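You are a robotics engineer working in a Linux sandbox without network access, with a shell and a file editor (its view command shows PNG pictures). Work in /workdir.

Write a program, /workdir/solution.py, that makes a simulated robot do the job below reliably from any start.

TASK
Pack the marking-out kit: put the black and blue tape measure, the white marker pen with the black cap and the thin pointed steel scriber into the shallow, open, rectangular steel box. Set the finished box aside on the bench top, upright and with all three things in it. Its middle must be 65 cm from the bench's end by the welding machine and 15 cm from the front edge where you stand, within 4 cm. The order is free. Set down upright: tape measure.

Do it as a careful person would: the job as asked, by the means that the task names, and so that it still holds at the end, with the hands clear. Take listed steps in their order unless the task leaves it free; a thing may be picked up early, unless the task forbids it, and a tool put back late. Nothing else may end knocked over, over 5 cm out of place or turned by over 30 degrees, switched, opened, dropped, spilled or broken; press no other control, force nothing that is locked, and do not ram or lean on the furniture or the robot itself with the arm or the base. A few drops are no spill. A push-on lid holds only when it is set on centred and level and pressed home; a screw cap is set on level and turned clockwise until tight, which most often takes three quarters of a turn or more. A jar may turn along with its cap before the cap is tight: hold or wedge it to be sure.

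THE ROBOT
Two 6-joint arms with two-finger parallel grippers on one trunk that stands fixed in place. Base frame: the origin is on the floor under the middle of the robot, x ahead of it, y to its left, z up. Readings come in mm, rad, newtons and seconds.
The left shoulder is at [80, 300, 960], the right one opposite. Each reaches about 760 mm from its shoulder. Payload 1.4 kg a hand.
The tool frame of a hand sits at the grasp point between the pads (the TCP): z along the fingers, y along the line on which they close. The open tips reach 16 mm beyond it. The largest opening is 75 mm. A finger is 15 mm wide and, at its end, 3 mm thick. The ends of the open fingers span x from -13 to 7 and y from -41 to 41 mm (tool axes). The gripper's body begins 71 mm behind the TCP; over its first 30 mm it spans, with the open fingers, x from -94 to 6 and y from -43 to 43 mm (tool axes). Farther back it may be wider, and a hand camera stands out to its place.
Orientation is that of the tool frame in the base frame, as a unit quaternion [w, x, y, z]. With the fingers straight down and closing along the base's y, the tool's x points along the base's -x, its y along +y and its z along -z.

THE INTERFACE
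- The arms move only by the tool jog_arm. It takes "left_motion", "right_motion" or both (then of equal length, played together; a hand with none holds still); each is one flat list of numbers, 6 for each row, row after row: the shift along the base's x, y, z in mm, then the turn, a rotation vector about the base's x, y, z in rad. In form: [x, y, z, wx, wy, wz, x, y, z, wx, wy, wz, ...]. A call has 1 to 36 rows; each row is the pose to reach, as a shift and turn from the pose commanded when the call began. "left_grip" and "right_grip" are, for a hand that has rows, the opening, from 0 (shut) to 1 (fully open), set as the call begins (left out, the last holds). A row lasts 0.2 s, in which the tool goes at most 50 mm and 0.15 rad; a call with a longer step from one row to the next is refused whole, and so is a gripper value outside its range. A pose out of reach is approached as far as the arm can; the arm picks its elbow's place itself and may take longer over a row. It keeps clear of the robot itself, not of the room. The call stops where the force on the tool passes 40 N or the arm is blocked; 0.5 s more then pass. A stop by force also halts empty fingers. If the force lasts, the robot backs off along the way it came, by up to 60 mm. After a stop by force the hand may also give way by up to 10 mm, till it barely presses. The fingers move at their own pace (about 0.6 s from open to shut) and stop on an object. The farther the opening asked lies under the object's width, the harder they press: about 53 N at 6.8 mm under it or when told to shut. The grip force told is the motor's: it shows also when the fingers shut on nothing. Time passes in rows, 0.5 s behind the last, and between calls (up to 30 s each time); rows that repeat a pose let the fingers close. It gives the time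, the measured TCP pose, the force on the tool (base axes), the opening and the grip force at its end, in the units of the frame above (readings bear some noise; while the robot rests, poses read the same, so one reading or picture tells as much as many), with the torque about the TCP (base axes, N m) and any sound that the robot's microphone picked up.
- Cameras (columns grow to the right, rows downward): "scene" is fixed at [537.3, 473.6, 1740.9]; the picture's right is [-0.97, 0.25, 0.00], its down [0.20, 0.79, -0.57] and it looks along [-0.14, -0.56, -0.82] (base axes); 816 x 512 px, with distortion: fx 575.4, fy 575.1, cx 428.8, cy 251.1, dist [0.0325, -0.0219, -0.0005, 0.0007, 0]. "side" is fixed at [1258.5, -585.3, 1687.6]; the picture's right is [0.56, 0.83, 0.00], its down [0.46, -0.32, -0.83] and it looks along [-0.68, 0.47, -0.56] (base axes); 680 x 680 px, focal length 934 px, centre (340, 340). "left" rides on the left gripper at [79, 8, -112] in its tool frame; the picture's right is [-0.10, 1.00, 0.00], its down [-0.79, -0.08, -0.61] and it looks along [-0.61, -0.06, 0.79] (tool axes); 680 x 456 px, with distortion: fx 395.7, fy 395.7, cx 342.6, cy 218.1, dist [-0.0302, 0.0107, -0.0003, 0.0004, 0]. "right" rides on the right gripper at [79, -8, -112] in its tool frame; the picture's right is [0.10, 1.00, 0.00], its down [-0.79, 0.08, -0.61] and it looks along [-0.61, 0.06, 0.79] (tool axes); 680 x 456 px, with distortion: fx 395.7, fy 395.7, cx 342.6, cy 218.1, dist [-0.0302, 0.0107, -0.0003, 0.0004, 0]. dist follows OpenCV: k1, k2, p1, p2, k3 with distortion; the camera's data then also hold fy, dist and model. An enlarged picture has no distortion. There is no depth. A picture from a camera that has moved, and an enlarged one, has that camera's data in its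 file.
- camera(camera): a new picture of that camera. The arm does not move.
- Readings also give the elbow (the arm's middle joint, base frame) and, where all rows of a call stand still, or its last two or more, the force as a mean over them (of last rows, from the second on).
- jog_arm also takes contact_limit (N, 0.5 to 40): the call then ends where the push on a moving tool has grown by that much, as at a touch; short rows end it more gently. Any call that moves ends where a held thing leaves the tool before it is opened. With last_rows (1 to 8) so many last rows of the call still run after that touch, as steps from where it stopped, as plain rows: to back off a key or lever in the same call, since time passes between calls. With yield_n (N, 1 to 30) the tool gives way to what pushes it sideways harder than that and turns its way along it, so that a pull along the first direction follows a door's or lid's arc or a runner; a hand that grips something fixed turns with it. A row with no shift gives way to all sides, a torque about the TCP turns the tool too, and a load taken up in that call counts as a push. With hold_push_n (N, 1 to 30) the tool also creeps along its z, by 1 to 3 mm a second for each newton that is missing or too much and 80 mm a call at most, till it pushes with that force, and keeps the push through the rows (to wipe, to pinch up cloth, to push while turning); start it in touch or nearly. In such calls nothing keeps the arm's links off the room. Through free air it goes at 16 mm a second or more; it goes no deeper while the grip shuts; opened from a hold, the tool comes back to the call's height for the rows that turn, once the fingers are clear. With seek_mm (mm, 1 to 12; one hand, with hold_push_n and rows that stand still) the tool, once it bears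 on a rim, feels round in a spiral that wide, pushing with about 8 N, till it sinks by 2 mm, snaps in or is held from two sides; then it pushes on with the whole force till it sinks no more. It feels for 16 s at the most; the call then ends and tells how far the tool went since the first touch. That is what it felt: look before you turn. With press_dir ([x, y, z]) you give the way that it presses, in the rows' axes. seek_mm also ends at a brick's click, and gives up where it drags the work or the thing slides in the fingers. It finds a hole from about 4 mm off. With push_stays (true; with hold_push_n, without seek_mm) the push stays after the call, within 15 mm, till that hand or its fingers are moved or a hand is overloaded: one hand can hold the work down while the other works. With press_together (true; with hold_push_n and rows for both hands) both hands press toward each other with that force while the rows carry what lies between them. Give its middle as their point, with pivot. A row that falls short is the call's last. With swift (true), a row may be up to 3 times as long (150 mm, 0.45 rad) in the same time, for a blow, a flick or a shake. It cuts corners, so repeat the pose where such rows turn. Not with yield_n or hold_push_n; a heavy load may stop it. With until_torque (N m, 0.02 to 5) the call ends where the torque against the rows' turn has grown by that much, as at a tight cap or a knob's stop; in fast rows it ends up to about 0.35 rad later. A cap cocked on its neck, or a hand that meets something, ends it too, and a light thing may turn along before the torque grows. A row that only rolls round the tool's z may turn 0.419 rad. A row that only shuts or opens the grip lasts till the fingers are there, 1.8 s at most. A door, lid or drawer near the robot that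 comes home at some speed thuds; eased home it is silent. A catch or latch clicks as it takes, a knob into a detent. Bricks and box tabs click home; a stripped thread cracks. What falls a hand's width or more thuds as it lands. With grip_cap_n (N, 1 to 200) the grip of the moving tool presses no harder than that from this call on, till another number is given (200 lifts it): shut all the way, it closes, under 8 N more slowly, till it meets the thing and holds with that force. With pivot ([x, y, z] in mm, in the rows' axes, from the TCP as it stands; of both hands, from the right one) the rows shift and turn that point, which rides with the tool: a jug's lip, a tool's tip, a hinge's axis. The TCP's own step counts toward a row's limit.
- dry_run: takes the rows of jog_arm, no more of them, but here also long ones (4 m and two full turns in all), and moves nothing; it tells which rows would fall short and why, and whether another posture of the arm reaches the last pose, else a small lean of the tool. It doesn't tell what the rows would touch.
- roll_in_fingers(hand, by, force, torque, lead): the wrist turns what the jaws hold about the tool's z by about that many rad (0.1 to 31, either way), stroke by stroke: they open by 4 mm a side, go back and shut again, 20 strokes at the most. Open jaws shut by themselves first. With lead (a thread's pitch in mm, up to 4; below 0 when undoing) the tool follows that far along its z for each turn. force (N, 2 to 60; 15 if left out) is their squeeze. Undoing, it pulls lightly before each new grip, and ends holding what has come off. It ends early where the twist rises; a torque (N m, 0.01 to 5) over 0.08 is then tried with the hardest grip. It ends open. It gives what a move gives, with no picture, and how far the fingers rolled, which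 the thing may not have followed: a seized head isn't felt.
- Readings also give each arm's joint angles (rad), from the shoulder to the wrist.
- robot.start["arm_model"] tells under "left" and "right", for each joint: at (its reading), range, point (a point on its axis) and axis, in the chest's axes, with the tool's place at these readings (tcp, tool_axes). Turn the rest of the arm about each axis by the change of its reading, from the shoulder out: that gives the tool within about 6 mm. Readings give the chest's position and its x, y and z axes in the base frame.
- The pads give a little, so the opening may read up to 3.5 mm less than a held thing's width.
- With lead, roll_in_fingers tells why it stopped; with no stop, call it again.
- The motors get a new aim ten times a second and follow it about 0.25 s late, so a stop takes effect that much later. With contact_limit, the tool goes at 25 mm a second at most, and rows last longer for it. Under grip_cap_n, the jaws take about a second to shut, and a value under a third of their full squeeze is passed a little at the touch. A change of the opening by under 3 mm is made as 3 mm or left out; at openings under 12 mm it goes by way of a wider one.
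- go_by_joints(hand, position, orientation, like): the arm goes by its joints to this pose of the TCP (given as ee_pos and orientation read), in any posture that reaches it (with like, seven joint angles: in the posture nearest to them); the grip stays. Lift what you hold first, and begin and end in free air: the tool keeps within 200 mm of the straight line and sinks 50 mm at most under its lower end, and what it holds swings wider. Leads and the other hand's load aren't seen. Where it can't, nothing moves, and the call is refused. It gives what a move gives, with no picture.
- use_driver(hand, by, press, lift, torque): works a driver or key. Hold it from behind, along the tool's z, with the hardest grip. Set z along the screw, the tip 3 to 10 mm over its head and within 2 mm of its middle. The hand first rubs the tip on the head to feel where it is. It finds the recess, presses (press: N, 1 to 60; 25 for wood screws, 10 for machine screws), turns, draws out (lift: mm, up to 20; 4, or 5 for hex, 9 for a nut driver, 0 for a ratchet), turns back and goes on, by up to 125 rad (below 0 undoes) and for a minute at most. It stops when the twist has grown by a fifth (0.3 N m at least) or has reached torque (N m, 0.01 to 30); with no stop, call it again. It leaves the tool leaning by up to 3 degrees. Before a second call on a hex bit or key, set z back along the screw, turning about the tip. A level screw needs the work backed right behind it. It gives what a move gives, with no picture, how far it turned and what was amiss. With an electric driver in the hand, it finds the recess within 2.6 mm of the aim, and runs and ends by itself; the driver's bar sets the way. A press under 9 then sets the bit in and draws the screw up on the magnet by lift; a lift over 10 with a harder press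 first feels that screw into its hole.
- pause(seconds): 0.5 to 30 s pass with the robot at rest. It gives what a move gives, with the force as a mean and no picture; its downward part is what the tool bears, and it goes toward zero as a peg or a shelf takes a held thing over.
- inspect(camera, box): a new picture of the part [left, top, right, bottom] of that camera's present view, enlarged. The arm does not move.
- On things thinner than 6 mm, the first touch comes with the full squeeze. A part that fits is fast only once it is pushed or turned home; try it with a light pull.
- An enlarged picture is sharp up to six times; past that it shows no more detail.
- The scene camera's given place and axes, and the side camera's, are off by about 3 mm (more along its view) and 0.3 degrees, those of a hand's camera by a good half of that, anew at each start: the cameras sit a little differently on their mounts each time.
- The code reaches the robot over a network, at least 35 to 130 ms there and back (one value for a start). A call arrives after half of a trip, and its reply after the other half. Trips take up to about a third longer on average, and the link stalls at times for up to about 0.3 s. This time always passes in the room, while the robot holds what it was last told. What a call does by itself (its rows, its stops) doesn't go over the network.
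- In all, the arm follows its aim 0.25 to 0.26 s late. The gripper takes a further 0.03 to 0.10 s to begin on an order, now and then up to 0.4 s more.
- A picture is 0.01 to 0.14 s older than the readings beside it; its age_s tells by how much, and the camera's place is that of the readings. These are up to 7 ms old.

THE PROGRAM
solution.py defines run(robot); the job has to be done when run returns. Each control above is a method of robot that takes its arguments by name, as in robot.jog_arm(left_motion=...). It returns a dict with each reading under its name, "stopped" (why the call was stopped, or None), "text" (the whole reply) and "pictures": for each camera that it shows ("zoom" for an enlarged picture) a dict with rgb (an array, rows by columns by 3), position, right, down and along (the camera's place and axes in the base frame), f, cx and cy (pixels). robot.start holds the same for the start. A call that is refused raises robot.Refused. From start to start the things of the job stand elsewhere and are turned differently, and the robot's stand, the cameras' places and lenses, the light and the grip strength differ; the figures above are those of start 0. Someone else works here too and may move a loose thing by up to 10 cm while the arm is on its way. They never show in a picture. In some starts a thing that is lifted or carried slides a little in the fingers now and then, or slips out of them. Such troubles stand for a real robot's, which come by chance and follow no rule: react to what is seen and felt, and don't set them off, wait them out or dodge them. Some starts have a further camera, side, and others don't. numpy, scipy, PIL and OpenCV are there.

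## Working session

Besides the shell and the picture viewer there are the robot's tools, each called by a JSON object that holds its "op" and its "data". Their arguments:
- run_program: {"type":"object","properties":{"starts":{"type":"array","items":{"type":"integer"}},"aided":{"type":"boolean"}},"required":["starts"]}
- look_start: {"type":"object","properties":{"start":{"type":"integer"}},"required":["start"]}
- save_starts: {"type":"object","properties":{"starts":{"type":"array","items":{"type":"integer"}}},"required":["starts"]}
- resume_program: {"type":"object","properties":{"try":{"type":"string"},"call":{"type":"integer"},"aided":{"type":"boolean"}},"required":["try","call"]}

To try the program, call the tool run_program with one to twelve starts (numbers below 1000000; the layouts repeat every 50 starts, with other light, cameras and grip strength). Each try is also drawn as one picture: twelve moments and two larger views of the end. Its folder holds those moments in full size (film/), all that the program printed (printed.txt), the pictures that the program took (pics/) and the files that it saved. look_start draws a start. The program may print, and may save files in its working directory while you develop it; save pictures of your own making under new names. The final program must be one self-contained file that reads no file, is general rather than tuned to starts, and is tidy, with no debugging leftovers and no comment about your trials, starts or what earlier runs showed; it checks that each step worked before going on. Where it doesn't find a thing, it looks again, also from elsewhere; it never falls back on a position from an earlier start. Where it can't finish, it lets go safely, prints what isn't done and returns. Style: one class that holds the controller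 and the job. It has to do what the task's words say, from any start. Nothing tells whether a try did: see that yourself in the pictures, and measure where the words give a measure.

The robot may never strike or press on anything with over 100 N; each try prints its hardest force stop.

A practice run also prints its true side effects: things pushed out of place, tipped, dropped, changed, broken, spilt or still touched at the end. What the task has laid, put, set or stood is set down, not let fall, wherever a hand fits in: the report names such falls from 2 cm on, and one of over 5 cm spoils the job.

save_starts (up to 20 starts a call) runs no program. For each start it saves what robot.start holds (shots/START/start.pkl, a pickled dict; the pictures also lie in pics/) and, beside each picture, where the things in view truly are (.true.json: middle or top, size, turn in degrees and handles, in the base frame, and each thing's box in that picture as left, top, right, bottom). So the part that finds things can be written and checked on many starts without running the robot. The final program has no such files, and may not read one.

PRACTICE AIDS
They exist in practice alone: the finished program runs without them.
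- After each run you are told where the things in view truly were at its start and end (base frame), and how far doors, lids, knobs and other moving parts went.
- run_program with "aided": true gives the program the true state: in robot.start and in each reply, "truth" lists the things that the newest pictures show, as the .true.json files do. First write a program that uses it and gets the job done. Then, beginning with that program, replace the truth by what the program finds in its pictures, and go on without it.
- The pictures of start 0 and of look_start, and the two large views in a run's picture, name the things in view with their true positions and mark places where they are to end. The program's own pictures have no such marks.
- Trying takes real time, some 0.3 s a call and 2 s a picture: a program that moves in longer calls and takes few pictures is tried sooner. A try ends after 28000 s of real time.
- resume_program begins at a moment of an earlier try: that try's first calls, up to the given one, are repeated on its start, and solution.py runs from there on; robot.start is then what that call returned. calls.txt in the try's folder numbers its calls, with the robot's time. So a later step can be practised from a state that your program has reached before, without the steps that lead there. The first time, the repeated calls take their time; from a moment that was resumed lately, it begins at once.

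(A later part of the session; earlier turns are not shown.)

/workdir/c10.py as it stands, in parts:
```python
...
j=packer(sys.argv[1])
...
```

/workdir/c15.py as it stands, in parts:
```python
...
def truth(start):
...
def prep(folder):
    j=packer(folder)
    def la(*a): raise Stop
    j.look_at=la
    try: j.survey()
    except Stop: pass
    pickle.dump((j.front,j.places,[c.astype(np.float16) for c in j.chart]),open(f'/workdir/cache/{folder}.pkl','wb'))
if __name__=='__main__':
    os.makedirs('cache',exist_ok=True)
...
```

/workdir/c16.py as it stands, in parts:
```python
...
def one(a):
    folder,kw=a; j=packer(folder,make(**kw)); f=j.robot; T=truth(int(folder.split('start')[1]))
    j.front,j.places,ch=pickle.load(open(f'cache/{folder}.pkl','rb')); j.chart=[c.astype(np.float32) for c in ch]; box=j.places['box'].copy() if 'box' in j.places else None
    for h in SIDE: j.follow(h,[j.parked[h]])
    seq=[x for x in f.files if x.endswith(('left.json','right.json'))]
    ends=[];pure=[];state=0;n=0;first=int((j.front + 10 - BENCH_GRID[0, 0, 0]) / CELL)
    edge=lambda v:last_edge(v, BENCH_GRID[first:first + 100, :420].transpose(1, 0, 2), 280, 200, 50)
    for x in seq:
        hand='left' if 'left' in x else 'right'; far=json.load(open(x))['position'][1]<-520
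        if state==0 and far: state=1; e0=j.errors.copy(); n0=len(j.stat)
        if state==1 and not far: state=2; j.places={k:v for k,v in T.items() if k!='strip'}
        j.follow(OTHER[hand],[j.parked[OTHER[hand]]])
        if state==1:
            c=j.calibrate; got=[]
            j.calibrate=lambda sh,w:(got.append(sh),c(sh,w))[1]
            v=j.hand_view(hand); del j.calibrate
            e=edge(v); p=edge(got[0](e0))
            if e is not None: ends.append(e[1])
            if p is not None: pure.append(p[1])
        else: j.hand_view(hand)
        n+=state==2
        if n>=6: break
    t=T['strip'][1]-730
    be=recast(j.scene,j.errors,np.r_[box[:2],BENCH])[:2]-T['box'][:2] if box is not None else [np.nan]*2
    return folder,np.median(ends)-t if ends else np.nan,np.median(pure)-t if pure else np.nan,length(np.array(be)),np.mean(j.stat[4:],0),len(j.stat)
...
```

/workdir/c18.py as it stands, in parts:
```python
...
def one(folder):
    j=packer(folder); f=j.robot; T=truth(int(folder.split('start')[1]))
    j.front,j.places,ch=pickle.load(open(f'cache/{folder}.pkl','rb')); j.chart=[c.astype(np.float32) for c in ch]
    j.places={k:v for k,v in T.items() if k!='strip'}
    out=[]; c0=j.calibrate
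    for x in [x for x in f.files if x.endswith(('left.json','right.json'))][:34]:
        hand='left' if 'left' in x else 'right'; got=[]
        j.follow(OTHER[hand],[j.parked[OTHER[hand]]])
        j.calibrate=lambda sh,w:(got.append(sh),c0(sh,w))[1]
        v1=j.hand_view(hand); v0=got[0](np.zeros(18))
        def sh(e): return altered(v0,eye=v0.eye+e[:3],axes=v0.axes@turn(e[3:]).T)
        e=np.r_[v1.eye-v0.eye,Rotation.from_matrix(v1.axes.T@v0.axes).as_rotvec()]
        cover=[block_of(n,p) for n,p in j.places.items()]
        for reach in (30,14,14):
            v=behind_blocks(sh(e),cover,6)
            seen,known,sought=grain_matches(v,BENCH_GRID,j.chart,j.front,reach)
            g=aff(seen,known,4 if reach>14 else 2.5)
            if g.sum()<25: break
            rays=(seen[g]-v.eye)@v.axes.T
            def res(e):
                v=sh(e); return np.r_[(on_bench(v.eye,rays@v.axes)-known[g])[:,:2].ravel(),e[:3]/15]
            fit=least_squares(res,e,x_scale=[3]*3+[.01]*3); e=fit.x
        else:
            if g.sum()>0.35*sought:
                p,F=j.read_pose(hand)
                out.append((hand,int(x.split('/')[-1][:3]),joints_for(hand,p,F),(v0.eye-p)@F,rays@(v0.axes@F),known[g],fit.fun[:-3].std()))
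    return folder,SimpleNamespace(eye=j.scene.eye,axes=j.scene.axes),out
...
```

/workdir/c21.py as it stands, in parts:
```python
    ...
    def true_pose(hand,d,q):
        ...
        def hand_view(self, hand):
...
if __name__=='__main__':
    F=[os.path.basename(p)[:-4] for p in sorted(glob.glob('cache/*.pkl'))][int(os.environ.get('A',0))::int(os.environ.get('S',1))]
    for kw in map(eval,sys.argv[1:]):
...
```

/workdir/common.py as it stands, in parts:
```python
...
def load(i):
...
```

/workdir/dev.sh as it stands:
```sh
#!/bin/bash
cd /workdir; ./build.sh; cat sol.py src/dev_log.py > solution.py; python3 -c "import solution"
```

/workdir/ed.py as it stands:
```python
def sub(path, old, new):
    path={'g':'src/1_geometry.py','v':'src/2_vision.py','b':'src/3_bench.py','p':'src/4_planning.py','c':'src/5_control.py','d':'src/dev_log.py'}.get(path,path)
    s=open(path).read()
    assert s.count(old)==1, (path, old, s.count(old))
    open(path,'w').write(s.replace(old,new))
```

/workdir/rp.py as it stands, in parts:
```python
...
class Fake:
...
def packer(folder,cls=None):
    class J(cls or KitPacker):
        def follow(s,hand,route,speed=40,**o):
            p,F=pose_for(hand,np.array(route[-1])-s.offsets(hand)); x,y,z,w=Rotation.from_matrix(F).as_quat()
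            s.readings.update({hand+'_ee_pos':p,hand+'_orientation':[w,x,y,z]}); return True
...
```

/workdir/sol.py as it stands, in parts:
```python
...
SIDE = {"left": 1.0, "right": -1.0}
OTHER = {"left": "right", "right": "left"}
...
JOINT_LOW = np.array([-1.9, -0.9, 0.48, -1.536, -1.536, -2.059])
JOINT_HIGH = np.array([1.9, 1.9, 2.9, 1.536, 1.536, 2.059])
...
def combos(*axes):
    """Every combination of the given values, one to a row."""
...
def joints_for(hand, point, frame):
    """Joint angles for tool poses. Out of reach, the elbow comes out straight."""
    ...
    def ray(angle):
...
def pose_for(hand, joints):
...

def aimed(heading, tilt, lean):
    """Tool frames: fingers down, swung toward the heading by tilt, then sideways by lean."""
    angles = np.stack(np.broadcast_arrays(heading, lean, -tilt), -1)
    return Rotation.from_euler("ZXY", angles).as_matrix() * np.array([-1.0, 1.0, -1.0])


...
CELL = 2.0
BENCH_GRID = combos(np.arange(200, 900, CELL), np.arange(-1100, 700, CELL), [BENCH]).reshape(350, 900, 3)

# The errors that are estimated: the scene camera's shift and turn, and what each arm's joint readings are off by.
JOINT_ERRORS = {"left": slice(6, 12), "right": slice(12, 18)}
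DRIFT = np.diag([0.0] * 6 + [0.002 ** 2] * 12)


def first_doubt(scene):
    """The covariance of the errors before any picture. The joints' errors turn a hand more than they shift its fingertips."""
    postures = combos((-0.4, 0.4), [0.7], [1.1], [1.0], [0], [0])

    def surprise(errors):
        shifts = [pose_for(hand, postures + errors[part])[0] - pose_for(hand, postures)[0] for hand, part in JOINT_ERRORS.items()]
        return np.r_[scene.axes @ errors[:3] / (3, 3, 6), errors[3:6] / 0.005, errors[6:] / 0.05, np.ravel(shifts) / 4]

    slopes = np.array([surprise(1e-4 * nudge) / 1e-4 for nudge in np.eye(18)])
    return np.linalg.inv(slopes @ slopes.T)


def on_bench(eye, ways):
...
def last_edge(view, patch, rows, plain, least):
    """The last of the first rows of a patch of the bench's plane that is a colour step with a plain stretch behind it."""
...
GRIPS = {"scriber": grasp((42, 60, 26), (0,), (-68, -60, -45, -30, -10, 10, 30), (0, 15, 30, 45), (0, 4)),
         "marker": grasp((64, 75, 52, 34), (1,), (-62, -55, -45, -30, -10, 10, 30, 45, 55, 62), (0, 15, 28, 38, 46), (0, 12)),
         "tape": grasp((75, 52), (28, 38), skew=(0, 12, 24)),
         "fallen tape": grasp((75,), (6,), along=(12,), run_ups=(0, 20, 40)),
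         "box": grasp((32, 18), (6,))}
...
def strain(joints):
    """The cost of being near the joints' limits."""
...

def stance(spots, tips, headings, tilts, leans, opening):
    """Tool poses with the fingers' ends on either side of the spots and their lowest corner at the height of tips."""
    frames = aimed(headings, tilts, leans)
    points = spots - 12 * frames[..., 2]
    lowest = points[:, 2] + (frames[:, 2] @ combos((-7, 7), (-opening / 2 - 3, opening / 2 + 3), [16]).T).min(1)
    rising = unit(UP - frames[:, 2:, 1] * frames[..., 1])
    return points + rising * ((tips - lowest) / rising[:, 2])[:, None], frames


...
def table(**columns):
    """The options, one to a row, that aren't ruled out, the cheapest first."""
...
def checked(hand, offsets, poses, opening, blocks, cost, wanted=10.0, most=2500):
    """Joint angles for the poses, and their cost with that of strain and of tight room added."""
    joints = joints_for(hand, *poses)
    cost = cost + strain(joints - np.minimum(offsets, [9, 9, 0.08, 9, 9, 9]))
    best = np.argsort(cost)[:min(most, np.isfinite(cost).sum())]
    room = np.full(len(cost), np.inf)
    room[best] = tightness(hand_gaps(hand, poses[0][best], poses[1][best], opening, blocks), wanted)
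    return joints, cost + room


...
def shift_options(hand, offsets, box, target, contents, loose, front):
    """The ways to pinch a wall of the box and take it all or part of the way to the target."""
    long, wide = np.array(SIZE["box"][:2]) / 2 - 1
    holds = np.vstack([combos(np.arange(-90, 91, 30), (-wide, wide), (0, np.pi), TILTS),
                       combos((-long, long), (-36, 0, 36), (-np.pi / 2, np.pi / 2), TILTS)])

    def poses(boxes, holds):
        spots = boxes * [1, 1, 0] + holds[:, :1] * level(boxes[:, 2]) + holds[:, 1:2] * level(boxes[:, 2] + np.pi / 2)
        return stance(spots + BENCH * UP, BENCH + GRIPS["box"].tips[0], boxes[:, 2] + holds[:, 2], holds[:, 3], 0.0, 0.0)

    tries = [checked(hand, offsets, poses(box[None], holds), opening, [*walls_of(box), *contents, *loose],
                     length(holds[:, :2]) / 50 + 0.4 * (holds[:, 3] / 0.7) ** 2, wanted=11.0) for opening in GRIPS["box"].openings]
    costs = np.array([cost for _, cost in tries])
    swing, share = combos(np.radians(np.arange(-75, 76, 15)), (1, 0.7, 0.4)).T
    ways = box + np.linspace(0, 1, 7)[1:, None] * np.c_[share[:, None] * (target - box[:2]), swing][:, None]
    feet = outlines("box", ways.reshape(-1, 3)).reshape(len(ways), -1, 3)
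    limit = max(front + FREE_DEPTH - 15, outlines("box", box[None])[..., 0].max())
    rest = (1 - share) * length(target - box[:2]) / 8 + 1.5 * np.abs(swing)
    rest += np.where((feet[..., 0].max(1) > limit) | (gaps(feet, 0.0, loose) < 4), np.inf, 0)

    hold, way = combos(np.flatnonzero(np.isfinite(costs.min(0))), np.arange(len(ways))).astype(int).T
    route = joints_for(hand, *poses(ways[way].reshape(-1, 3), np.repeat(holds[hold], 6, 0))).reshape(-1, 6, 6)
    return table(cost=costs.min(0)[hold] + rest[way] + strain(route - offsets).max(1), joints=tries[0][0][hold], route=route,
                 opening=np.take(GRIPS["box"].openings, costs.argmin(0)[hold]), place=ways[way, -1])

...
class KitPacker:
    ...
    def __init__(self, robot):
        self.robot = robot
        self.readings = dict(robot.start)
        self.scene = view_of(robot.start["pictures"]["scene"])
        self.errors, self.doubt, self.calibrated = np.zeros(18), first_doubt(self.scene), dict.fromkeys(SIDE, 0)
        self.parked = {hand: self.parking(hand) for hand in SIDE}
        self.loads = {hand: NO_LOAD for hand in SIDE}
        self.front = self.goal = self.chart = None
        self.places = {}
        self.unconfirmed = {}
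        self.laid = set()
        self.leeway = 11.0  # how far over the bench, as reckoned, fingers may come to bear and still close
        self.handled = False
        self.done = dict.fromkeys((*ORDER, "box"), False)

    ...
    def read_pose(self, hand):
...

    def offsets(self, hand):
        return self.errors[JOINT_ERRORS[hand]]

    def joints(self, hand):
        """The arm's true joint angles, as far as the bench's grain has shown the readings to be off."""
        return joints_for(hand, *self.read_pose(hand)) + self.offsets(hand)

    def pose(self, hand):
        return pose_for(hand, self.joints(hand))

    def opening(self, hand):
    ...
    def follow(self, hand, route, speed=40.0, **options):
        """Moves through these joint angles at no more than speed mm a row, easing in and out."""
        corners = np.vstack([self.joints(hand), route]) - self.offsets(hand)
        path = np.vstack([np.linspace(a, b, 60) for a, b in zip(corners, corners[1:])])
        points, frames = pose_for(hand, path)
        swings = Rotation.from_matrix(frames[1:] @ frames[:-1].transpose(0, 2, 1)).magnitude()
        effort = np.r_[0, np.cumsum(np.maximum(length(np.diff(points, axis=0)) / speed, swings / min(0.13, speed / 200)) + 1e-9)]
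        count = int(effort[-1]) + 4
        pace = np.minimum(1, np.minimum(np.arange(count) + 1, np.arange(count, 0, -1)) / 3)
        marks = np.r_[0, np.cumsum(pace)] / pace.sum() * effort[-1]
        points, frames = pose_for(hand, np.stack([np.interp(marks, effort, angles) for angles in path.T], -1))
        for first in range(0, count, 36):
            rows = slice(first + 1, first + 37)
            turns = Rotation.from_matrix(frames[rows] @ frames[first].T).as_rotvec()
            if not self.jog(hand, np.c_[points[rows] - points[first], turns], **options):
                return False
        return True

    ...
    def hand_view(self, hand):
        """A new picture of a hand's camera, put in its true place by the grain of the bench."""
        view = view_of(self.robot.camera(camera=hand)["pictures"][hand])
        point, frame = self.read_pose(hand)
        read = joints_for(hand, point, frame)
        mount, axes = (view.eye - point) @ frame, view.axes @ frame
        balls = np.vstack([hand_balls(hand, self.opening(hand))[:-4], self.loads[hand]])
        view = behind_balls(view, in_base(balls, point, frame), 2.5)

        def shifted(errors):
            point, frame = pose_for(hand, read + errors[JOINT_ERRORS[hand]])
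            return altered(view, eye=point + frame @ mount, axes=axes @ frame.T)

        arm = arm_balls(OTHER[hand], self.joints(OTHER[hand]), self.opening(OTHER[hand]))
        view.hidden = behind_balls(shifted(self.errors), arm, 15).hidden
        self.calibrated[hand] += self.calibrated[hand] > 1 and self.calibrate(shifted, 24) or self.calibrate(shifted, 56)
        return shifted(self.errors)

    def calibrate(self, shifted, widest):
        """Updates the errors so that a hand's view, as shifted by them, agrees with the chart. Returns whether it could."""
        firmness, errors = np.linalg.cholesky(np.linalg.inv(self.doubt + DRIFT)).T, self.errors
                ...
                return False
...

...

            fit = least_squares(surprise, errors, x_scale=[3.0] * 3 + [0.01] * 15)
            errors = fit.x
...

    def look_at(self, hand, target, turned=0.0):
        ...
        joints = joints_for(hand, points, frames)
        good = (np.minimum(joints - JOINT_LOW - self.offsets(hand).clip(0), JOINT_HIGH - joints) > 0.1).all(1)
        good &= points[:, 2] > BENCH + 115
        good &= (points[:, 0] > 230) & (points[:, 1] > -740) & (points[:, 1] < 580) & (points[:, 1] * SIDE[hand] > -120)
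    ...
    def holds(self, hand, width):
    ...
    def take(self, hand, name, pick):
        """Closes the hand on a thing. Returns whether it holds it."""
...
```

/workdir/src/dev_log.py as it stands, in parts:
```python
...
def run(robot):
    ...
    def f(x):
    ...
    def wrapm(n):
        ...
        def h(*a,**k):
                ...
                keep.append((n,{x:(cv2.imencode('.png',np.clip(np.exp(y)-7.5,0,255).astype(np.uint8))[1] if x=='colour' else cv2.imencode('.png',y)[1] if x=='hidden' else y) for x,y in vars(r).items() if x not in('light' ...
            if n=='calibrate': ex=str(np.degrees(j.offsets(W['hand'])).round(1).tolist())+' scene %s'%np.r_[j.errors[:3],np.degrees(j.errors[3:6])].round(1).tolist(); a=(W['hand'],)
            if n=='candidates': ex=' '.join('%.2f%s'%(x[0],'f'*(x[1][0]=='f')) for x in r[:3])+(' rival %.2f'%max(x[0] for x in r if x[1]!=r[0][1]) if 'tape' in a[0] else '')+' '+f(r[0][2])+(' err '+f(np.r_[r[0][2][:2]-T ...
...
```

```bash
cd /workdir; cp -r src src_bak6; cat > /tmp/e.py <<'EOF'
from ed import sub
sub('g','''def aimed(heading, tilt, lean):''','''def true_pose(hand, offsets, read):
    """The tool's pose at these joint readings, for an arm whose six joints and whose mount are off by the offsets."""
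    point, frame = pose_for(hand, read + offsets[:6])
    return point + offsets[6:], frame


def readings_for(hand, offsets, point, frame):
    """The reverse of true_pose."""
    return joints_for(hand, point - offsets[6:], frame) - offsets[:6]


def aimed(heading, tilt, lean):''')
sub('b','''
# The errors that are estimated: the scene camera's shift and turn, and what each arm's joint readings are off by.
JOINT_ERRORS = {"left": slice(6, 12), "right": slice(12, 18)}
DRIFT = np.diag([0.0] * 6 + [0.002 ** 2] * 12)


def first_doubt(scene):
    """The covariance of the errors before any picture. The joints' errors turn a hand more than they shift its fingertips."""
    postures = combos((-0.4, 0.4), [0.7], [1.1], [1.0], [0], [0])

    def surprise(errors):
        shifts = [pose_for(hand, postures + errors[part])[0] - pose_for(hand, postures)[0] for hand, part in JOINT_ERRORS.items()]
        return np.r_[scene.axes @ errors[:3] / (3, 3, 6), errors[3:6] / 0.005, errors[6:] / 0.05, np.ravel(shifts) / 4]

    slopes = np.array([surprise(1e-4 * nudge) / 1e-4 for nudge in np.eye(18)])
    return np.linalg.inv(slopes @ slopes.T)
''','''# The errors that are estimated: the scene camera's shift and turn, and the offsets of each arm's joints and mount.
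ARM_ERRORS = {"left": slice(6, 15), "right": slice(15, 24)}
USUAL_ERRORS = np.array([3.0, 3.0, 6.0] + [0.005] * 3 + [0.02, 0.02, 0.035, 0.05, 0.03, 0.045, 20.0, 20.0, 20.0] * 2)
DRIFT = np.diag([0.0] * 6 + ([0.002 ** 2] * 6 + [0.0] * 3) * 2)


def first_doubt(scene):
    """The covariance of the errors before any picture. Over the bench, an arm's errors turn the hand but hardly shift its tips."""
    posture = np.array([0, 0.6, 1.1, 1.35, 0, 0])

    def surprise(errors):
        shifts = [true_pose(hand, errors[part], posture)[0] - pose_for(hand, posture)[0] for hand, part in ARM_ERRORS.items()]
        return np.r_[np.r_[scene.axes @ errors[:3], errors[3:]] / USUAL_ERRORS, np.ravel(shifts) / 4]

    slopes = np.array([surprise(1e-4 * nudge) / 1e-4 for nudge in np.eye(len(USUAL_ERRORS))])
    return np.linalg.inv(slopes @ slopes.T)
''')
sub('p','''def stance(spots,''','''def postures_for(hand, offsets, poses):
    """Joint angles for the poses, as a faultless arm would have them, and the strain on the arm as it is."""
    joints, read = joints_for(hand, *poses), readings_for(hand, offsets, *poses)
    read[..., 2] = np.minimum(read[..., 2], joints[..., 2] + 0.08)
    return joints, strain(read)


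def stance(spots,''')
sub('p','''    joints = joints_for(hand, *poses)
    cost = cost + strain(joints - np.minimum(offsets, [9, 9, 0.08, 9, 9, 9]))
''','''    joints, strained = postures_for(hand, offsets, poses)
    cost = cost + strained
''')
sub('p','''    route = joints_for(hand, *poses(ways[way].reshape(-1, 3), np.repeat(holds[hold], 6, 0))).reshape(-1, 6, 6)
    return table(cost=costs.min(0)[hold] + rest[way] + strain(route - offsets).max(1), joints=tries[0][0][hold], route=route,
                 opening=np.take(GRIPS["box"].openings, costs.argmin(0)[hold]), place=ways[way, -1])''','''    route, strained = postures_for(hand, offsets, poses(ways[way].reshape(-1, 3), np.repeat(holds[hold], 6, 0)))
    return table(cost=costs.min(0)[hold] + rest[way] + strained.reshape(-1, 6).max(1), joints=tries[0][0][hold],
                 route=route.reshape(-1, 6, 6), opening=np.take(GRIPS["box"].openings, costs.argmin(0)[hold]), place=ways[way, -1])''')
sub('c','''        self.errors, self.doubt, self.calibrated = np.zeros(18), first_doubt(self.scene), dict.fromkeys(SIDE, 0)
''','''        self.errors, self.doubt = np.zeros_like(USUAL_ERRORS), first_doubt(self.scene)
        self.calibrated = dict.fromkeys(SIDE, 0)
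''')
sub('c','''    def offsets(self, hand):
        return self.errors[JOINT_ERRORS[hand]]

    def joints(self, hand):
        """The arm's true joint angles, as far as the bench's grain has shown the readings to be off."""
        return joints_for(hand, *self.read_pose(hand)) + self.offsets(hand)

    def pose(self, hand):
        return pose_for(hand, self.joints(hand))
''','''    def read_joints(self, hand):
        return joints_for(hand, *self.read_pose(hand))

    def offsets(self, hand):
        return self.errors[ARM_ERRORS[hand]]

    def pose(self, hand):
        """The hand's true pose, as far as the bench's grain has shown the readings to be off."""
        return true_pose(hand, self.offsets(hand), self.read_joints(hand))

    def joints(self, hand):
        """The joint angles of a faultless arm at the true pose. All moves are planned in these."""
        return joints_for(hand, *self.pose(hand))
''')
sub('c','''        corners = np.vstack([self.joints(hand), route]) - self.offsets(hand)
''','''        corners = np.vstack([self.read_joints(hand), readings_for(hand, self.offsets(hand), *pose_for(hand, np.array(route)))])
''')
sub('c','''        point, frame = self.read_pose(hand)
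        read = joints_for(hand, point, frame)
''','''        (point, frame), read = self.read_pose(hand), self.read_joints(hand)
''')
sub('c','''            point, frame = pose_for(hand, read + errors[JOINT_ERRORS[hand]])''','''            point, frame = true_pose(hand, errors[ARM_ERRORS[hand]], read)''')
sub('c','''x_scale=[3.0] * 3 + [0.01] * 15)''','''x_scale=USUAL_ERRORS)''')
sub('c','''        good = (np.minimum(joints - JOINT_LOW - self.offsets(hand).clip(0), JOINT_HIGH - joints) > 0.1).all(1)
''','''        read = readings_for(hand, self.offsets(hand), points, frames)
        good = ((np.minimum(joints, read) > JOINT_LOW + 0.1) & (joints < JOINT_HIGH - 0.1)).all(1)
''')
sub('d','''str(np.degrees(j.offsets(W['hand'])).round(1).tolist())+''','''str(np.degrees(j.offsets(W['hand'])[:6]).round(1).tolist())+str(j.offsets(W['hand'])[6:].round().tolist())+''')
sub('rp.py','''p,F=pose_for(hand,np.array(route[-1])-s.offsets(hand));''','''p,F=pose_for(hand,readings_for(hand,s.offsets(hand),*pose_for(hand,np.array(route[-1]))));''')
EOF
PYTHONPATH=. python3 /tmp/e.py; ./dev.sh; grep -n "offsets\|JOINT_ERRORS" sol.py | cut -c1-170; python3 c10.py 028_start279 | grep -v "sought 0" | cut -c1-200
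```

```text
129:def true_pose(hand, offsets, read):
130:    """The tool's pose at these joint readings, for an arm whose six joints and whose mount are off by the offsets."""
131:    point, frame = pose_for(hand, read + offsets[:6])
132:    return point + offsets[6:], frame
135:def readings_for(hand, offsets, point, frame):
137:    return joints_for(hand, point - offsets[6:], frame) - offsets[:6]
271:def rod_spots(view, middles, axes, radius, stations, offsets):
272:    """Pixels on and beside rods: (rods, stations along the axis, offsets across it, 2)."""
275:    ring = offsets[:, None] * across[:, None] + np.sqrt(np.maximum(radius ** 2 - offsets ** 2, 0))[:, None] * facing[:, None]
283:    offsets = np.array([-14.0, -11, -7, -3, 3, 7, 11, 14])
285:    pattern = shade[:, None] * (np.abs(offsets) < 9)
286:    values = look_up(light, rod_spots(view, middles, axes, 9.0, stations, offsets))
448:# The errors that are estimated: the scene camera's shift and turn, and the offsets of each arm's joints and mount.
632:def postures_for(hand, offsets, poses):
634:    joints, read = joints_for(hand, *poses), readings_for(hand, offsets, *poses)
672:def checked(hand, offsets, poses, opening, blocks, cost, wanted=10.0, most=2500):
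674:    joints, strained = postures_for(hand, offsets, poses)
682:def pick_options(hand, offsets, name, place, floor, blocks, front):
698:        joints, total = checked(hand, offsets, (points, frames), opening, [*blocks, block_of(name, place)], total)
700:            joints, total = checked(hand, offsets, (points - run_up[:, None] * level(place[2]), frames), opening, blocks, total)
717:def put_options(hand, offsets, name, picks, spots, floor, blocks):
724:    joints, cost = checked(hand, offsets, poses, opening, blocks, cost + held.cost + 3 * np.abs(lean))
793:def shift_options(hand, offsets, box, target, contents, loose, front):
803:    tries = [checked(hand, offsets, poses(box[None], holds), opening, [*walls_of(box), *contents, *loose],
814:    route, strained = postures_for(hand, offsets, poses(ways[way].reshape(-1, 3), np.repeat(holds[hold], 6, 0)))
853:    def offsets(self, hand):
858:        return true_pose(hand, self.offsets(hand), self.read_joints(hand))
877:        corners = np.vstack([self.read_joints(hand), readings_for(hand, self.offsets(hand), *pose_for(hand, np.array(route)))])
1025:        read = readings_for(hand, self.offsets(hand), points, frames)
1195:                puts = put_options(hand, self.offsets(hand), name, options, spots, floor, self.obstacles(*forms_of(name)))
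1203:        picks = {hand: pick_options(hand, self.offsets(hand), name, place, floor, self.obstacles(name), self.front) for hand in SIDE}
1315:                 for option in shift_options(hand, self.offsets(hand), self.places["box"], target, inside, outside, self.front)[:1]]
    /012_left reach 56 sought 114 found 96 good 59 shift [-1.6 -8.5] sd [3.7 7.6] span [264. 624.] [505. 129.]
    /012_left reach 14 sought 111 found 67 good 65 shift [-0.1  0.1] sd [2.2 1.5] span [264. 623.] [508. 131.]
    /012_left reach 14 sought 110 found 67 good 64 shift [-0.   0.1] sd [1.7 1.6] span [264. 623.] [505. 133.]
True [-0.000e+00 -2.000e-01 -5.000e-01 -1.000e+00 -1.200e+00 -1.000e+00
 -3.681e+02  2.364e+02 -1.028e+02  0.000e+00 -0.000e+00 -0.000e+00
  0.000e+00 -0.000e+00 -0.000e+00 -0.000e+00 -0.000e+00 -0.000e+00] [ 0.5  0.3 -0.4]
    /014_left reach 56 sought 93 found 83 good 77 shift [ 0.3 -4.2] sd [1.2 0.7] span [288. 263.] [530. 323.]
    /014_left reach 14 sought 94 found 88 good 88 shift [ 0.1 -0.3] sd [1.3 1. ] span [288. 264.] [524. 334.]
    /014_left reach 14 sought 95 found 86 good 86 shift [ 0.1 -0.4] sd [1.1 1. ] span [288. 264.] [525. 330.]
True [-1.000e-01 -5.000e-01 -4.000e-01 -3.000e-01 -1.500e+00 -1.200e+00
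 -1.352e+02  2.976e+02 -1.156e+02  0.000e+00 -0.000e+00 -0.000e+00
  0.000e+00 -0.000e+00 -0.000e+00 -0.000e+00 -0.000e+00 -0.000e+00] [-0.1  0.2 -0. ]
    019_right reach 56 sought 95 found 80 good 44 shift [-16.4 -23.6] sd [2.5 6.4] span [288. 384.] [ 476. -218.]
    019_right reach 14 sought 85 found 78 good 77 shift [-0.6 -1.4] sd [1.1 2.6] span [288. 409.] [ 537. -157.]
    019_right reach 14 sought 84 found 76 good 74 shift [-0.2 -0.1] sd [0.8 1.7] span [288. 409.] [ 536. -159.]
True [-1.0000e-01 -5.0000e-01 -4.0000e-01 -3.0000e-01 -1.3000e+00 -1.3000e+00
 -9.1200e+01  3.2080e+02 -1.1960e+02 -4.0000e-01  6.0000e-01  1.7000e+00
  4.6000e+00  6.0000e-01  2.0000e+00  1.3156e+03 -8.2900e+01  4.0340e+02] [0.3 0.3 0.2]
    021_right reach 56 sought 92 found 91 good 80 shift [0.7 5.5] sd [2.2 0.9] span [313. 265.] [ 533. -319.]
    021_right reach 14 sought 93 found 84 good 82 shift [0.2 0.9] sd [1.7 1.1] span [313. 217.] [ 528. -314.]
    021_right reach 14 sought 93 found 84 good 82 shift [0.1 0.8] sd [1.7 1.1] span [313. 217.] [ 528. -314.]
True [-1.0000e-01 -5.0000e-01 -4.0000e-01 -4.0000e-01 -1.5000e+00 -1.2000e+00
 -1.5640e+02  2.8880e+02 -1.0710e+02 -3.0000e-01  2.0000e-01  1.9000e+00
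  5.5000e+00  1.3000e+00  2.2000e+00  1.6772e+03 -1.0210e+02  3.4530e+02] [-0.9 -1.4  2. ]
    024_right reach 24 sought 2 found 0 good 0 shift  sd  span  
False [-1.0000e-01 -5.0000e-01 -4.0000e-01 -4.0000e-01 -1.5000e+00 -1.2000e+00
 -1.5640e+02  2.8880e+02 -1.0710e+02 -3.0000e-01  2.0000e-01  1.9000e+00
  5.5000e+00  1.3000e+00  2.2000e+00  1.6772e+03 -1.0210e+02  3.4530e+02] [-0.9 -1.4  2. ]
    024_right reach 56 sought 2 found 1 good 0 shift  sd  span  
False [-1.0000e-01 -5.0000e-01 -4.0000e-01 -4.0000e-01 -1.5000e+00 -1.2000e+00
 -1.5640e+02  2.8880e+02 -1.0710e+02 -3.0000e-01  2.0000e-01  1.9000e+00
  5.5000e+00  1.3000e+00  2.2000e+00  1.6772e+03 -1.0210e+02  3.4530e+02] [-0.9 -1.4  2. ]
False [-1.0000e-01 -5.0000e-01 -4.0000e-01 -4.0000e-01 -1.5000e+00 -1.2000e+00
 -1.5640e+02  2.8880e+02 -1.0710e+02 -3.0000e-01  2.0000e-01  1.9000e+00
  5.5000e+00  1.3000e+00  2.2000e+00  1.6772e+03 -1.0210e+02  3.4530e+02] [-0.9 -1.4  2. ]
False [-1.0000e-01 -5.0000e-01 -4.0000e-01 -4.0000e-01 -1.5000e+00 -1.2000e+00
 -1.5640e+02  2.8880e+02 -1.0710e+02 -3.0000e-01  2.0000e-01  1.9000e+00
  5.5000e+00  1.3000e+00  2.2000e+00  1.6772e+03 -1.0210e+02  3.4530e+02] [-0.9 -1.4  2. ]
False [-1.0000e-01 -5.0000e-01 -4.0000e-01 -4.0000e-01 -1.5000e+00 -1.2000e+00
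 -1.5640e+02  2.8880e+02 -1.0710e+02 -3.0000e-01  2.0000e-01  1.9000e+00
  5.5000e+00  1.3000e+00  2.2000e+00  1.6772e+03 -1.0210e+02  3.4530e+02] [-0.9 -1.4  2. ]
False [-1.0000e-01 -5.0000e-01 -4.0000e-01 -4.0000e-01 -1.5000e+00 -1.2000e+00
 -1.5640e+02  2.8880e+02 -1.0710e+02 -3.0000e-01  2.0000e-01  1.9000e+00
  5.5000e+00  1.3000e+00  2.2000e+00  1.6772e+03 -1.0210e+02  3.4530e+02] [-0.9 -1.4  2. ]
True [ 510.90971042 -263.          900.        ]
```

```bash
cd /workdir; cat > c22.py <<'EOF'
from c15 import *
def one(folder):
    j=packer(folder); f=j.robot; T=truth(int(folder.split('start')[1]))
    j.front,j.places,ch=pickle.load(open(f'cache/{folder}.pkl','rb')); j.chart=[c.astype(np.float32) for c in ch]
    seq=[x for x in f.files if x.endswith(('left.json','right.json'))]
    ends=[];state=0;n=0;first=int((j.front + 10 - BENCH_GRID[0, 0, 0]) / CELL); t=T['strip'][1]-730
    edge=lambda v:last_edge(v, BENCH_GRID[first:first + 100, :420].transpose(1, 0, 2), 280, 200, 50)
    out=[];c=j.calibrate; cal=0
    def now(): return np.median([on_bench(sh(j.errors).eye,ray@sh(j.errors).axes)[1] for sh,ray,_ in ends])-t
    for x in seq:
        hand='left' if 'left' in x else 'right'; far=json.load(open(x))['position'][1]<-520
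        if state==0 and far: state=1
        if state==1 and not far: state=2; j.places={k:v for k,v in T.items() if k!='strip'}; out.append(now())
        if state==2 and hand=='left': f.used.add(x); continue
        j.follow(OTHER[hand],[j.parked[OTHER[hand]]]); got=[]
        j.calibrate=lambda sh,w:(got.append(sh),c(sh,w))[1]
        k=j.calibrated[hand]; v=j.hand_view(hand)
        if state==1:
            e=edge(v); cal+=j.calibrated[hand]-k
            if e is not None: ends.append((got[0],(e-v.eye)@v.axes.T,e[1]))
        if state==2:
            n+=1
            if n in(1,4): out.append(now())
            if n>=8: break
    while len(out)<3: out.append(now())
    return folder,np.median([e[2] for e in ends])-t,*out,now(),cal
if __name__=='__main__':
    F=[os.path.basename(p)[:-4] for p in sorted(glob.glob('cache/*.pkl'))]
    with mp.Pool(2) as P: R=P.map(one,F,1)
    E=np.array([r[1:6] for r in R]); print(E.mean(0).round(1),E.std(0).round(1)); print(np.percentile(abs(E),[50,90,100],axis=0).round())
    for r in sorted(R,key=lambda r:-max(map(abs,r[1:6])))[:10]: print(r[0],np.round(r[1:]))
EOF
time OMP_NUM_THREADS=1 timeout 575 python3 c22.py
```

```text
[nan nan nan nan nan] [nan nan nan nan nan]
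[[nan nan nan nan nan]
 [nan nan nan nan nan]
 [nan nan nan nan nan]]
026_start259 [-10. -10. -18. -11. -15.   0.]
022_start240 [ -7.  -7. -14. -13. -10.   3.]
022_start237 [ -9.  -9. -10.  -7.  -2.   1.]
020_start216 [nan nan nan nan nan  0.]
020_start217 [nan nan nan nan nan  0.]
020_start218 [nan nan nan nan nan  0.]
020_start219 [nan nan nan nan nan  0.]
020_start220 [-7. -7. -9. -5. -8.  1.]
020_start221 [nan nan nan nan nan  0.]
020_start222 [nan nan nan nan nan  0.]
numpy/_core/fromnumeric.py:3860: RuntimeWarning: Mean of empty slice.
  return _methods._mean(a, axis=axis, dtype=dtype,
numpy/_core/_methods.py:144: RuntimeWarning: invalid value encountered in scalar divide
  ret = ret.dtype.type(ret / rcount)
numpy/_core/fromnumeric.py:3860: RuntimeWarning: Mean of empty slice.
  return _methods._mean(a, axis=axis, dtype=dtype,
numpy/_core/_methods.py:144: RuntimeWarning: invalid value encountered in scalar divide
  ret = ret.dtype.type(ret / rcount)

real	3m1.145s
user	5m48.934s
sys	0m6.873s
```

```bash
cd /workdir; python3 - <<'EOF'
s=open('c22.py').read()
s=s[:s.index("    E=np.array([r[1:6]")]+'''    pickle.dump(R,open('c22.pkl','wb')); print([r[0] for r in R if np.isnan(r[1])]); R=[r for r in R if np.isfinite(r[1])]
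    E=np.array([r[1:6] for r in R]); print(len(R),E.mean(0).round(1),E.std(0).round(1)); print(np.percentile(abs(E),[50,90,100],axis=0).round())
    for r in sorted(R,key=lambda r:-max(map(abs,r[1:6])))[:10]: print(r[0],np.round(r[1:]))
'''
open('c22.py','w').write(s)
EOF
OMP_NUM_THREADS=1 timeout 575 python3 c22.py 2>/dev/null; grep -n "hand_view\|survey" runs/020_start216/log.txt | head -12;  python3 - <<'EOF'
import json,glob
for p in sorted(glob.glob('/workdir/runs/020_start216/pics/0[0-3]*right.json')):
    d=json.load(open(p)); print(p[-14:],d['position'],d['along'])
EOF
```

```text
['020_start216', '020_start217', '020_start218', '020_start219', '020_start221', '020_start222', '020_start223', '020_start224', '020_start226', '020_start227', '020_start228', '021_start229', '021_start230', '021_start231', '021_start232', '021_start234', '021_start235', '021_start236', '021_start237', '021_start238', '021_start239', '021_start240', '021_start241']
49 [-3.6 -3.7 -7.5 -6.  -6.6] [5.2 5.2 4.9 6.2 5.9]
[[ 4.  4.  7.  7.  6.]
 [10. 10. 14. 14. 15.]
 [15. 15. 18. 18. 17.]]
026_start259 [-10. -10. -18. -11. -15.   0.]
028_start279 [-15. -15. -16. -18. -17.   0.]
022_start247 [ -3.  -3. -15. -17. -13.   3.]
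028_start284 [ -6.  -7.  -9.  -5. -16.   3.]
022_start249 [ -9.  -9. -13. -11. -16.   3.]
022_start244 [ -9.  -8. -12. -16. -15.   3.]
026_start250 [ -5.  -5. -12. -11. -16.   3.]
028_start281 [-10. -10. -12. -11. -16.   3.]
027_start264 [-15. -15. -15. -15.  -6.   0.]
022_start248 [ -2.  -2. -13. -15.  -9.   3.]
1: > survey call 0
8:   hand_view left -> . view 5 call 9
10:   hand_view left -> . view 6 call 11
12:   hand_view right -> . view 7 call 14
14:   hand_view right -> . view 8 call 17
16:   hand_view right -> . view 9 call 19
18:   hand_view right -> . view 10 call 21
19: survey -> True front 458.79 goal [608.8, -200.0] true [610.0, -200.0]
63:       hand_view left -> . view 22 call 35
66:         hand_view left -> . view 23 call 37
78:       hand_view left -> . view 24 call 50
94:     hand_view left -> . view 26 call 64
000_right.json [317.9, -306.4, 996.9] [0.6102, 0.0699, -0.7891]
019_right.json [524.2, -205.6, 1197.4] [0.1409, 0.3426, -0.9289]
023_right.json [546.7, -351.9, 1197.9] [0.121, -0.2663, -0.9562]
025_right.json [513.6, -483.8, 1188.5] [-0.097, -0.7148, -0.6925]
028_right.json [460.5, -458.1, 1182.4] [0.0811, -0.8784, -0.4709]
```

{"op": "run_program", "data": {"starts": [329,314,316,287,324,340,333,326,288,295,309,335], "aided": true}}

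```text
start 329: the program ran to its end; ended at 420 s after 194 calls; force stops 0; side effects: none; picture: runs/029_start329/film.png
truly, at the start (base frame, mm): tape measure middle [484.0, -396.0, 933.0], turned 103.0 degrees; steel tray top [459.0, -61.0, 903.0], turned -156.0 degrees; scriber middle [434.0, 114.0, 905.0], turned -156.0 degrees; steel tray middle [459.0, -61.0, 915.0], turned -156.0 degrees; marker pen middle [583.0, 145.0, 909.0], turned 116.0 degrees; front strip on the welding bench top [500.0, -170.0, 900.0], turned -90.0 degrees
truly, at the end (base frame, mm): tape measure middle [446.0, -307.0, 937.0], turned -65.0 degrees; steel tray top [505.0, -266.0, 903.0], turned -155.0 degrees; scriber middle [549.0, -273.0, 908.0], turned -140.0 degrees; steel tray middle [505.0, -266.0, 915.0], turned -155.0 degrees; marker pen middle [521.0, -222.0, 913.0], turned -155.0 degrees; front strip on the welding bench top [500.0, -170.0, 900.0], turned -90.0 degrees
The kit is packed and set aside.

start 314: the program ran to its end; ended at 356 s after 175 calls; force stops 0; side effects: none; picture: runs/029_start314/film.png
truly, at the start (base frame, mm): tape measure middle [473.0, -339.0, 933.0], turned -121.0 degrees; steel tray top [493.0, -73.0, 903.0], turned 120.0 degrees; scriber middle [474.0, 232.0, 905.0], turned -60.0 degrees; steel tray middle [493.0, -73.0, 915.0], turned 120.0 degrees; marker pen middle [532.0, 116.0, 909.0], turned -167.0 degrees; front strip on the welding bench top [500.0, -170.0, 900.0], turned -90.0 degrees
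truly, at the end (base frame, mm): tape measure middle [558.0, -315.0, 937.0], turned -148.0 degrees; steel tray top [509.0, -254.0, 903.0], turned 120.0 degrees; scriber middle [468.0, -236.0, 908.0], turned -44.0 degrees; steel tray middle [509.0, -254.0, 915.0], turned 120.0 degrees; marker pen middle [499.0, -221.0, 913.0], turned 135.0 degrees; front strip on the welding bench top [500.0, -170.0, 900.0], turned -90.0 degrees
The kit is packed and set aside.

start 316: the program ran to its end; ended at 419 s after 189 calls; force stops 0; side effects: none; picture: runs/029_start316/film.png
truly, at the start (base frame, mm): tape measure middle [650.0, -303.0, 933.0], turned -163.0 degrees; steel tray top [579.0, -17.0, 903.0], turned -86.0 degrees; scriber middle [479.0, 285.0, 905.0], turned -90.0 degrees; steel tray middle [579.0, -17.0, 915.0], turned -86.0 degrees; marker pen middle [588.0, 161.0, 909.0], turned 158.0 degrees; front strip on the welding bench top [600.0, -120.0, 900.0], turned -90.0 degrees
truly, at the end (base frame, mm): tape measure middle [602.0, -274.0, 937.0], turned 170.0 degrees; steel tray top [610.0, -197.0, 903.0], turned -101.0 degrees; scriber middle [594.0, -164.0, 908.0], turned -86.0 degrees; steel tray middle [610.0, -197.0, 915.0], turned -101.0 degrees; marker pen middle [639.0, -161.0, 913.0], turned 94.0 degrees; front strip on the welding bench top [600.0, -120.0, 900.0], turned -90.0 degrees
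The kit is packed and set aside.

start 287: the program ran to its end; ended at 386 s after 178 calls; force stops 0; side effects: none; picture: runs/029_start287/film.png
truly, at the start (base frame, mm): tape measure middle [448.0, -236.0, 933.0], turned 158.0 degrees; steel tray top [417.0, -78.0, 903.0], turned 1.0 degrees; scriber middle [514.0, 191.0, 905.0], turned 175.0 degrees; steel tray middle [417.0, -78.0, 915.0], turned 1.0 degrees; marker pen middle [581.0, 83.0, 909.0], turned -38.0 degrees; front strip on the welding bench top [450.0, -170.0, 900.0], turned -90.0 degrees
truly, at the end (base frame, mm): tape measure middle [384.0, -265.0, 937.0], turned -88.0 degrees; steel tray top [464.0, -251.0, 903.0], turned 2.0 degrees; scriber middle [491.0, -233.0, 908.0], turned 167.0 degrees; steel tray middle [464.0, -251.0, 915.0], turned 2.0 degrees; marker pen middle [484.0, -286.0, 912.0], turned -5.0 degrees; front strip on the welding bench top [450.0, -170.0, 900.0], turned -90.0 degrees
The kit is packed and set aside.

start 324: the program ran to its end; ended at 384 s after 178 calls; force stops 0; side effects: none; picture: runs/029_start324/film.png
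truly, at the start (base frame, mm): tape measure middle [395.0, -207.0, 933.0], turned -8.0 degrees; steel tray top [485.0, -8.0, 903.0], turned -14.0 degrees; scriber middle [433.0, 284.0, 905.0], turned 145.0 degrees; steel tray middle [485.0, -8.0, 915.0], turned -14.0 degrees; marker pen middle [622.0, 155.0, 909.0], turned -26.0 degrees; front strip on the welding bench top [500.0, -70.0, 900.0], turned -90.0 degrees
truly, at the end (base frame, mm): tape measure middle [422.0, -138.0, 937.0], turned 76.0 degrees; steel tray top [505.0, -150.0, 903.0], turned -15.0 degrees; scriber middle [532.0, -181.0, 908.0], turned 151.0 degrees; steel tray middle [505.0, -150.0, 915.0], turned -15.0 degrees; marker pen middle [544.0, -137.0, 912.0], turned -21.0 degrees; front strip on the welding bench top [500.0, -70.0, 900.0], turned -90.0 degrees
The kit is packed and set aside.

start 340: the program ran to its end; ended at 384 s after 176 calls; force stops 0; side effects: none; picture: runs/029_start340/film.png
truly, at the start (base frame, mm): tape measure middle [484.0, -215.0, 933.0], turned -114.0 degrees; steel tray top [450.0, -20.0, 903.0], turned -90.0 degrees; scriber middle [501.0, 208.0, 905.0], turned -77.0 degrees; steel tray middle [450.0, -20.0, 915.0], turned -90.0 degrees; marker pen middle [588.0, 80.0, 909.0], turned -119.0 degrees; front strip on the welding bench top [500.0, -120.0, 900.0], turned -90.0 degrees
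truly, at the end (base frame, mm): tape measure middle [514.0, -273.0, 937.0], turned -179.0 degrees; steel tray top [505.0, -195.0, 903.0], turned -90.0 degrees; scriber middle [486.0, -163.0, 908.0], turned 75.0 degrees; steel tray middle [505.0, -195.0, 915.0], turned -90.0 degrees; marker pen middle [538.0, -160.0, 913.0], turned 93.0 degrees; front strip on the welding bench top [500.0, -120.0, 900.0], turned -90.0 degrees
The kit is packed and set aside.

start 333: the program ran to its end; ended at 419 s after 187 calls; force stops 0; side effects: none; picture: runs/029_start333/film.png
truly, at the start (base frame, mm): tape measure middle [595.0, -246.0, 933.0], turned -92.0 degrees; steel tray top [515.0, 58.0, 903.0], turned 89.0 degrees; scriber middle [496.0, 286.0, 905.0], turned 97.0 degrees; steel tray middle [515.0, 58.0, 915.0], turned 89.0 degrees; marker pen middle [705.0, 318.0, 909.0], turned 46.0 degrees; front strip on the welding bench top [600.0, -20.0, 900.0], turned -90.0 degrees
truly, at the end (base frame, mm): tape measure middle [585.0, -171.0, 937.0], turned 166.0 degrees; steel tray top [609.0, -96.0, 903.0], turned 75.0 degrees; scriber middle [593.0, -60.0, 908.0], turned 89.0 degrees; steel tray middle [609.0, -96.0, 915.0], turned 75.0 degrees; marker pen middle [638.0, -73.0, 912.0], turned -98.0 degrees; front strip on the welding bench top [600.0, -20.0, 900.0], turned -90.0 degrees
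The kit is packed and set aside.

start 326: the program ran to its end; ended at 385 s after 171 calls; force stops 0; side effects: none; picture: runs/029_start326/film.png
truly, at the start (base frame, mm): tape measure middle [558.0, -221.0, 933.0], turned 27.0 degrees; steel tray top [423.0, -79.0, 903.0], turned -95.0 degrees; scriber middle [425.0, 242.0, 905.0], turned 115.0 degrees; steel tray middle [423.0, -79.0, 915.0], turned -95.0 degrees; marker pen middle [614.0, 87.0, 909.0], turned 11.0 degrees; front strip on the welding bench top [500.0, -120.0, 900.0], turned -90.0 degrees
truly, at the end (base frame, mm): tape measure middle [487.0, -272.0, 937.0], turned -6.0 degrees; steel tray top [505.0, -194.0, 903.0], turned -96.0 degrees; scriber middle [528.0, -165.0, 908.0], turned 99.0 degrees; steel tray middle [505.0, -194.0, 915.0], turned -96.0 degrees; marker pen middle [489.0, -164.0, 913.0], turned -89.0 degrees; front strip on the welding bench top [500.0, -120.0, 900.0], turned -90.0 degrees
The kit is packed and set aside.

start 288: the program ran to its end; ended at 380 s after 180 calls; force stops 0; side effects: none; picture: runs/029_start288/film.png
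truly, at the start (base frame, mm): tape measure middle [551.0, -218.0, 933.0], turned -21.0 degrees; steel tray top [457.0, -45.0, 903.0], turned -14.0 degrees; scriber middle [459.0, 345.0, 905.0], turned -130.0 degrees; steel tray middle [457.0, -45.0, 915.0], turned -14.0 degrees; marker pen middle [571.0, 178.0, 909.0], turned -176.0 degrees; front strip on the welding bench top [500.0, -70.0, 900.0], turned -90.0 degrees
truly, at the end (base frame, mm): tape measure middle [559.0, -196.0, 937.0], turned -14.0 degrees; steel tray top [509.0, -153.0, 903.0], turned -14.0 degrees; scriber middle [502.0, -150.0, 908.0], turned 167.0 degrees; steel tray middle [509.0, -153.0, 915.0], turned -14.0 degrees; marker pen middle [493.0, -105.0, 913.0], turned 167.0 degrees; front strip on the welding bench top [500.0, -70.0, 900.0], turned -90.0 degrees
The kit is packed and set aside.

start 295: the program ran to its end; ended at 421 s after 188 calls; force stops 0; side effects: none; picture: runs/029_start295/film.png
truly, at the start (base frame, mm): tape measure middle [499.0, -239.0, 933.0], turned -165.0 degrees; steel tray top [450.0, -20.0, 903.0], turned -90.0 degrees; scriber middle [488.0, 261.0, 905.0], turned 111.0 degrees; steel tray middle [450.0, -20.0, 915.0], turned -90.0 degrees; marker pen middle [610.0, 69.0, 909.0], turned -167.0 degrees; front strip on the welding bench top [500.0, -120.0, 900.0], turned -90.0 degrees
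truly, at the end (base frame, mm): tape measure middle [534.0, -275.0, 937.0], turned -178.0 degrees; steel tray top [510.0, -201.0, 903.0], turned -89.0 degrees; scriber middle [497.0, -178.0, 908.0], turned 75.0 degrees; steel tray middle [510.0, -201.0, 915.0], turned -89.0 degrees; marker pen middle [545.0, -173.0, 912.0], turned 84.0 degrees; front strip on the welding bench top [500.0, -120.0, 900.0], turned -90.0 degrees
The kit is packed and set aside.

start 309: the program ran to its end; ended at 438 s after 199 calls; force stops 0; side effects: none; picture: runs/029_start309/film.png
truly, at the start (base frame, mm): tape measure middle [529.0, -265.0, 933.0], turned 67.0 degrees; steel tray top [450.0, -20.0, 903.0], turned -90.0 degrees; scriber middle [465.0, 222.0, 905.0], turned -88.0 degrees; steel tray middle [450.0, -20.0, 915.0], turned -90.0 degrees; marker pen middle [620.0, 18.0, 909.0], turned 13.0 degrees; front strip on the welding bench top [500.0, -120.0, 900.0], turned -90.0 degrees
truly, at the end (base frame, mm): tape measure middle [500.0, -285.0, 937.0], turned 0.0 degrees; steel tray top [509.0, -203.0, 903.0], turned -91.0 degrees; scriber middle [485.0, -170.0, 908.0], turned 73.0 degrees; steel tray middle [509.0, -203.0, 915.0], turned -91.0 degrees; marker pen middle [533.0, -177.0, 913.0], turned -99.0 degrees; front strip on the welding bench top [500.0, -120.0, 900.0], turned -90.0 degrees
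The kit is packed and set aside.

start 335: the program ran to its end; ended at 402 s after 187 calls; force stops 0; side effects: none; picture: runs/029_start335/film.png
truly, at the start (base frame, mm): tape measure middle [569.0, -216.0, 933.0], turned -35.0 degrees; steel tray top [487.0, 60.0, 903.0], turned -90.0 degrees; scriber middle [505.0, 283.0, 905.0], turned 73.0 degrees; steel tray middle [487.0, 60.0, 915.0], turned -90.0 degrees; marker pen middle [628.0, 212.0, 909.0], turned 109.0 degrees; front strip on the welding bench top [500.0, -120.0, 900.0], turned -90.0 degrees
truly, at the end (base frame, mm): tape measure middle [516.0, -277.0, 937.0], turned 1.0 degrees; steel tray top [510.0, -199.0, 903.0], turned -90.0 degrees; scriber middle [481.0, -169.0, 908.0], turned -104.0 degrees; steel tray middle [510.0, -199.0, 915.0], turned -90.0 degrees; marker pen middle [530.0, -170.0, 913.0], turned 91.0 degrees; front strip on the welding bench top [500.0, -120.0, 900.0], turned -90.0 degrees
The kit is packed and set aside.
```

```bash
cd /workdir; python3 sm.py '029*'; python3 - <<'EOF'
import re,glob,numpy as np
for b in ('026','027','028','029'):
    T=[];E=[]
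    for p in glob.glob(f'runs/{b}*/log.txt'):
        L=open(p).read(); T+=[eval(x) for x in re.findall(r'touch (\[.*?\])',L)]
    T=np.array(T); print(b,len(T),T.mean(0).round(1),T.std(0).round(1),np.percentile(T[:,2],[2,50,98]).round())
EOF
```

```text
029 287   S-1+1 M-2+1 T+4 B [2, -5] cal 22/35 ['calls 178']
029 288   S+1+4 M+0+1 T+3 B [1, -4] cal 23/31 ['calls 180']
029 295   S-0[gone][nodown]+3 M-2[gone][nodown]+2(7) T+3 B [0, 1] cal 29/29 ['calls 188']
029 309   S+1+6 M+0+3 T+5(8) B [0, -6] cal 25/31 ['calls 199']
029 314   S-2-1 M-4-4 T+3 B [-2, -3] cal 26/28 ['calls 175']
029 316   S+1+3 M-1+1 T+6 B [2, -2] cal 24/30 ['calls 189']
029 324   S-2+0 M-5-5 T+1 B [-1, 1] cal 24/30 ['calls 178']
029 326   S+3+4 M-2+1 T+0 B [-1, 3] cal 21/33 ['calls 171']
029 329   S+0+0 M-1+2 T[slip]~ T-1 B [2, -15] cal 24/34 ['calls 194']
029 333   S+1+1 M-2-2 T[gone][nodown]-3 B [4, 1] cal 26/28 ['calls 187']
029 335   S+5+6 M+2+7 T+6 B [0, -3] cal 26/29 ['calls 187']
029 340   S+4+5 M-2+8 T+0 B [-1, 5] cal 27/27 ['calls 176']
026 60 [ 1.3 -0.7  0.4] [2.8 1.7 3.3] [-6.  1.  8.]
027 66 [ 0.8 -0.6 -0.3] [3.8 2.  5.8] [-8.  0.  9.]
028 62 [ 1.4 -1.3  1. ] [3.  1.9 3.9] [-5.  1. 11.]
029 60 [ 0.6 -1.1  1.1] [2.7 2.1 3. ] [-5.  1.  7.]
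```

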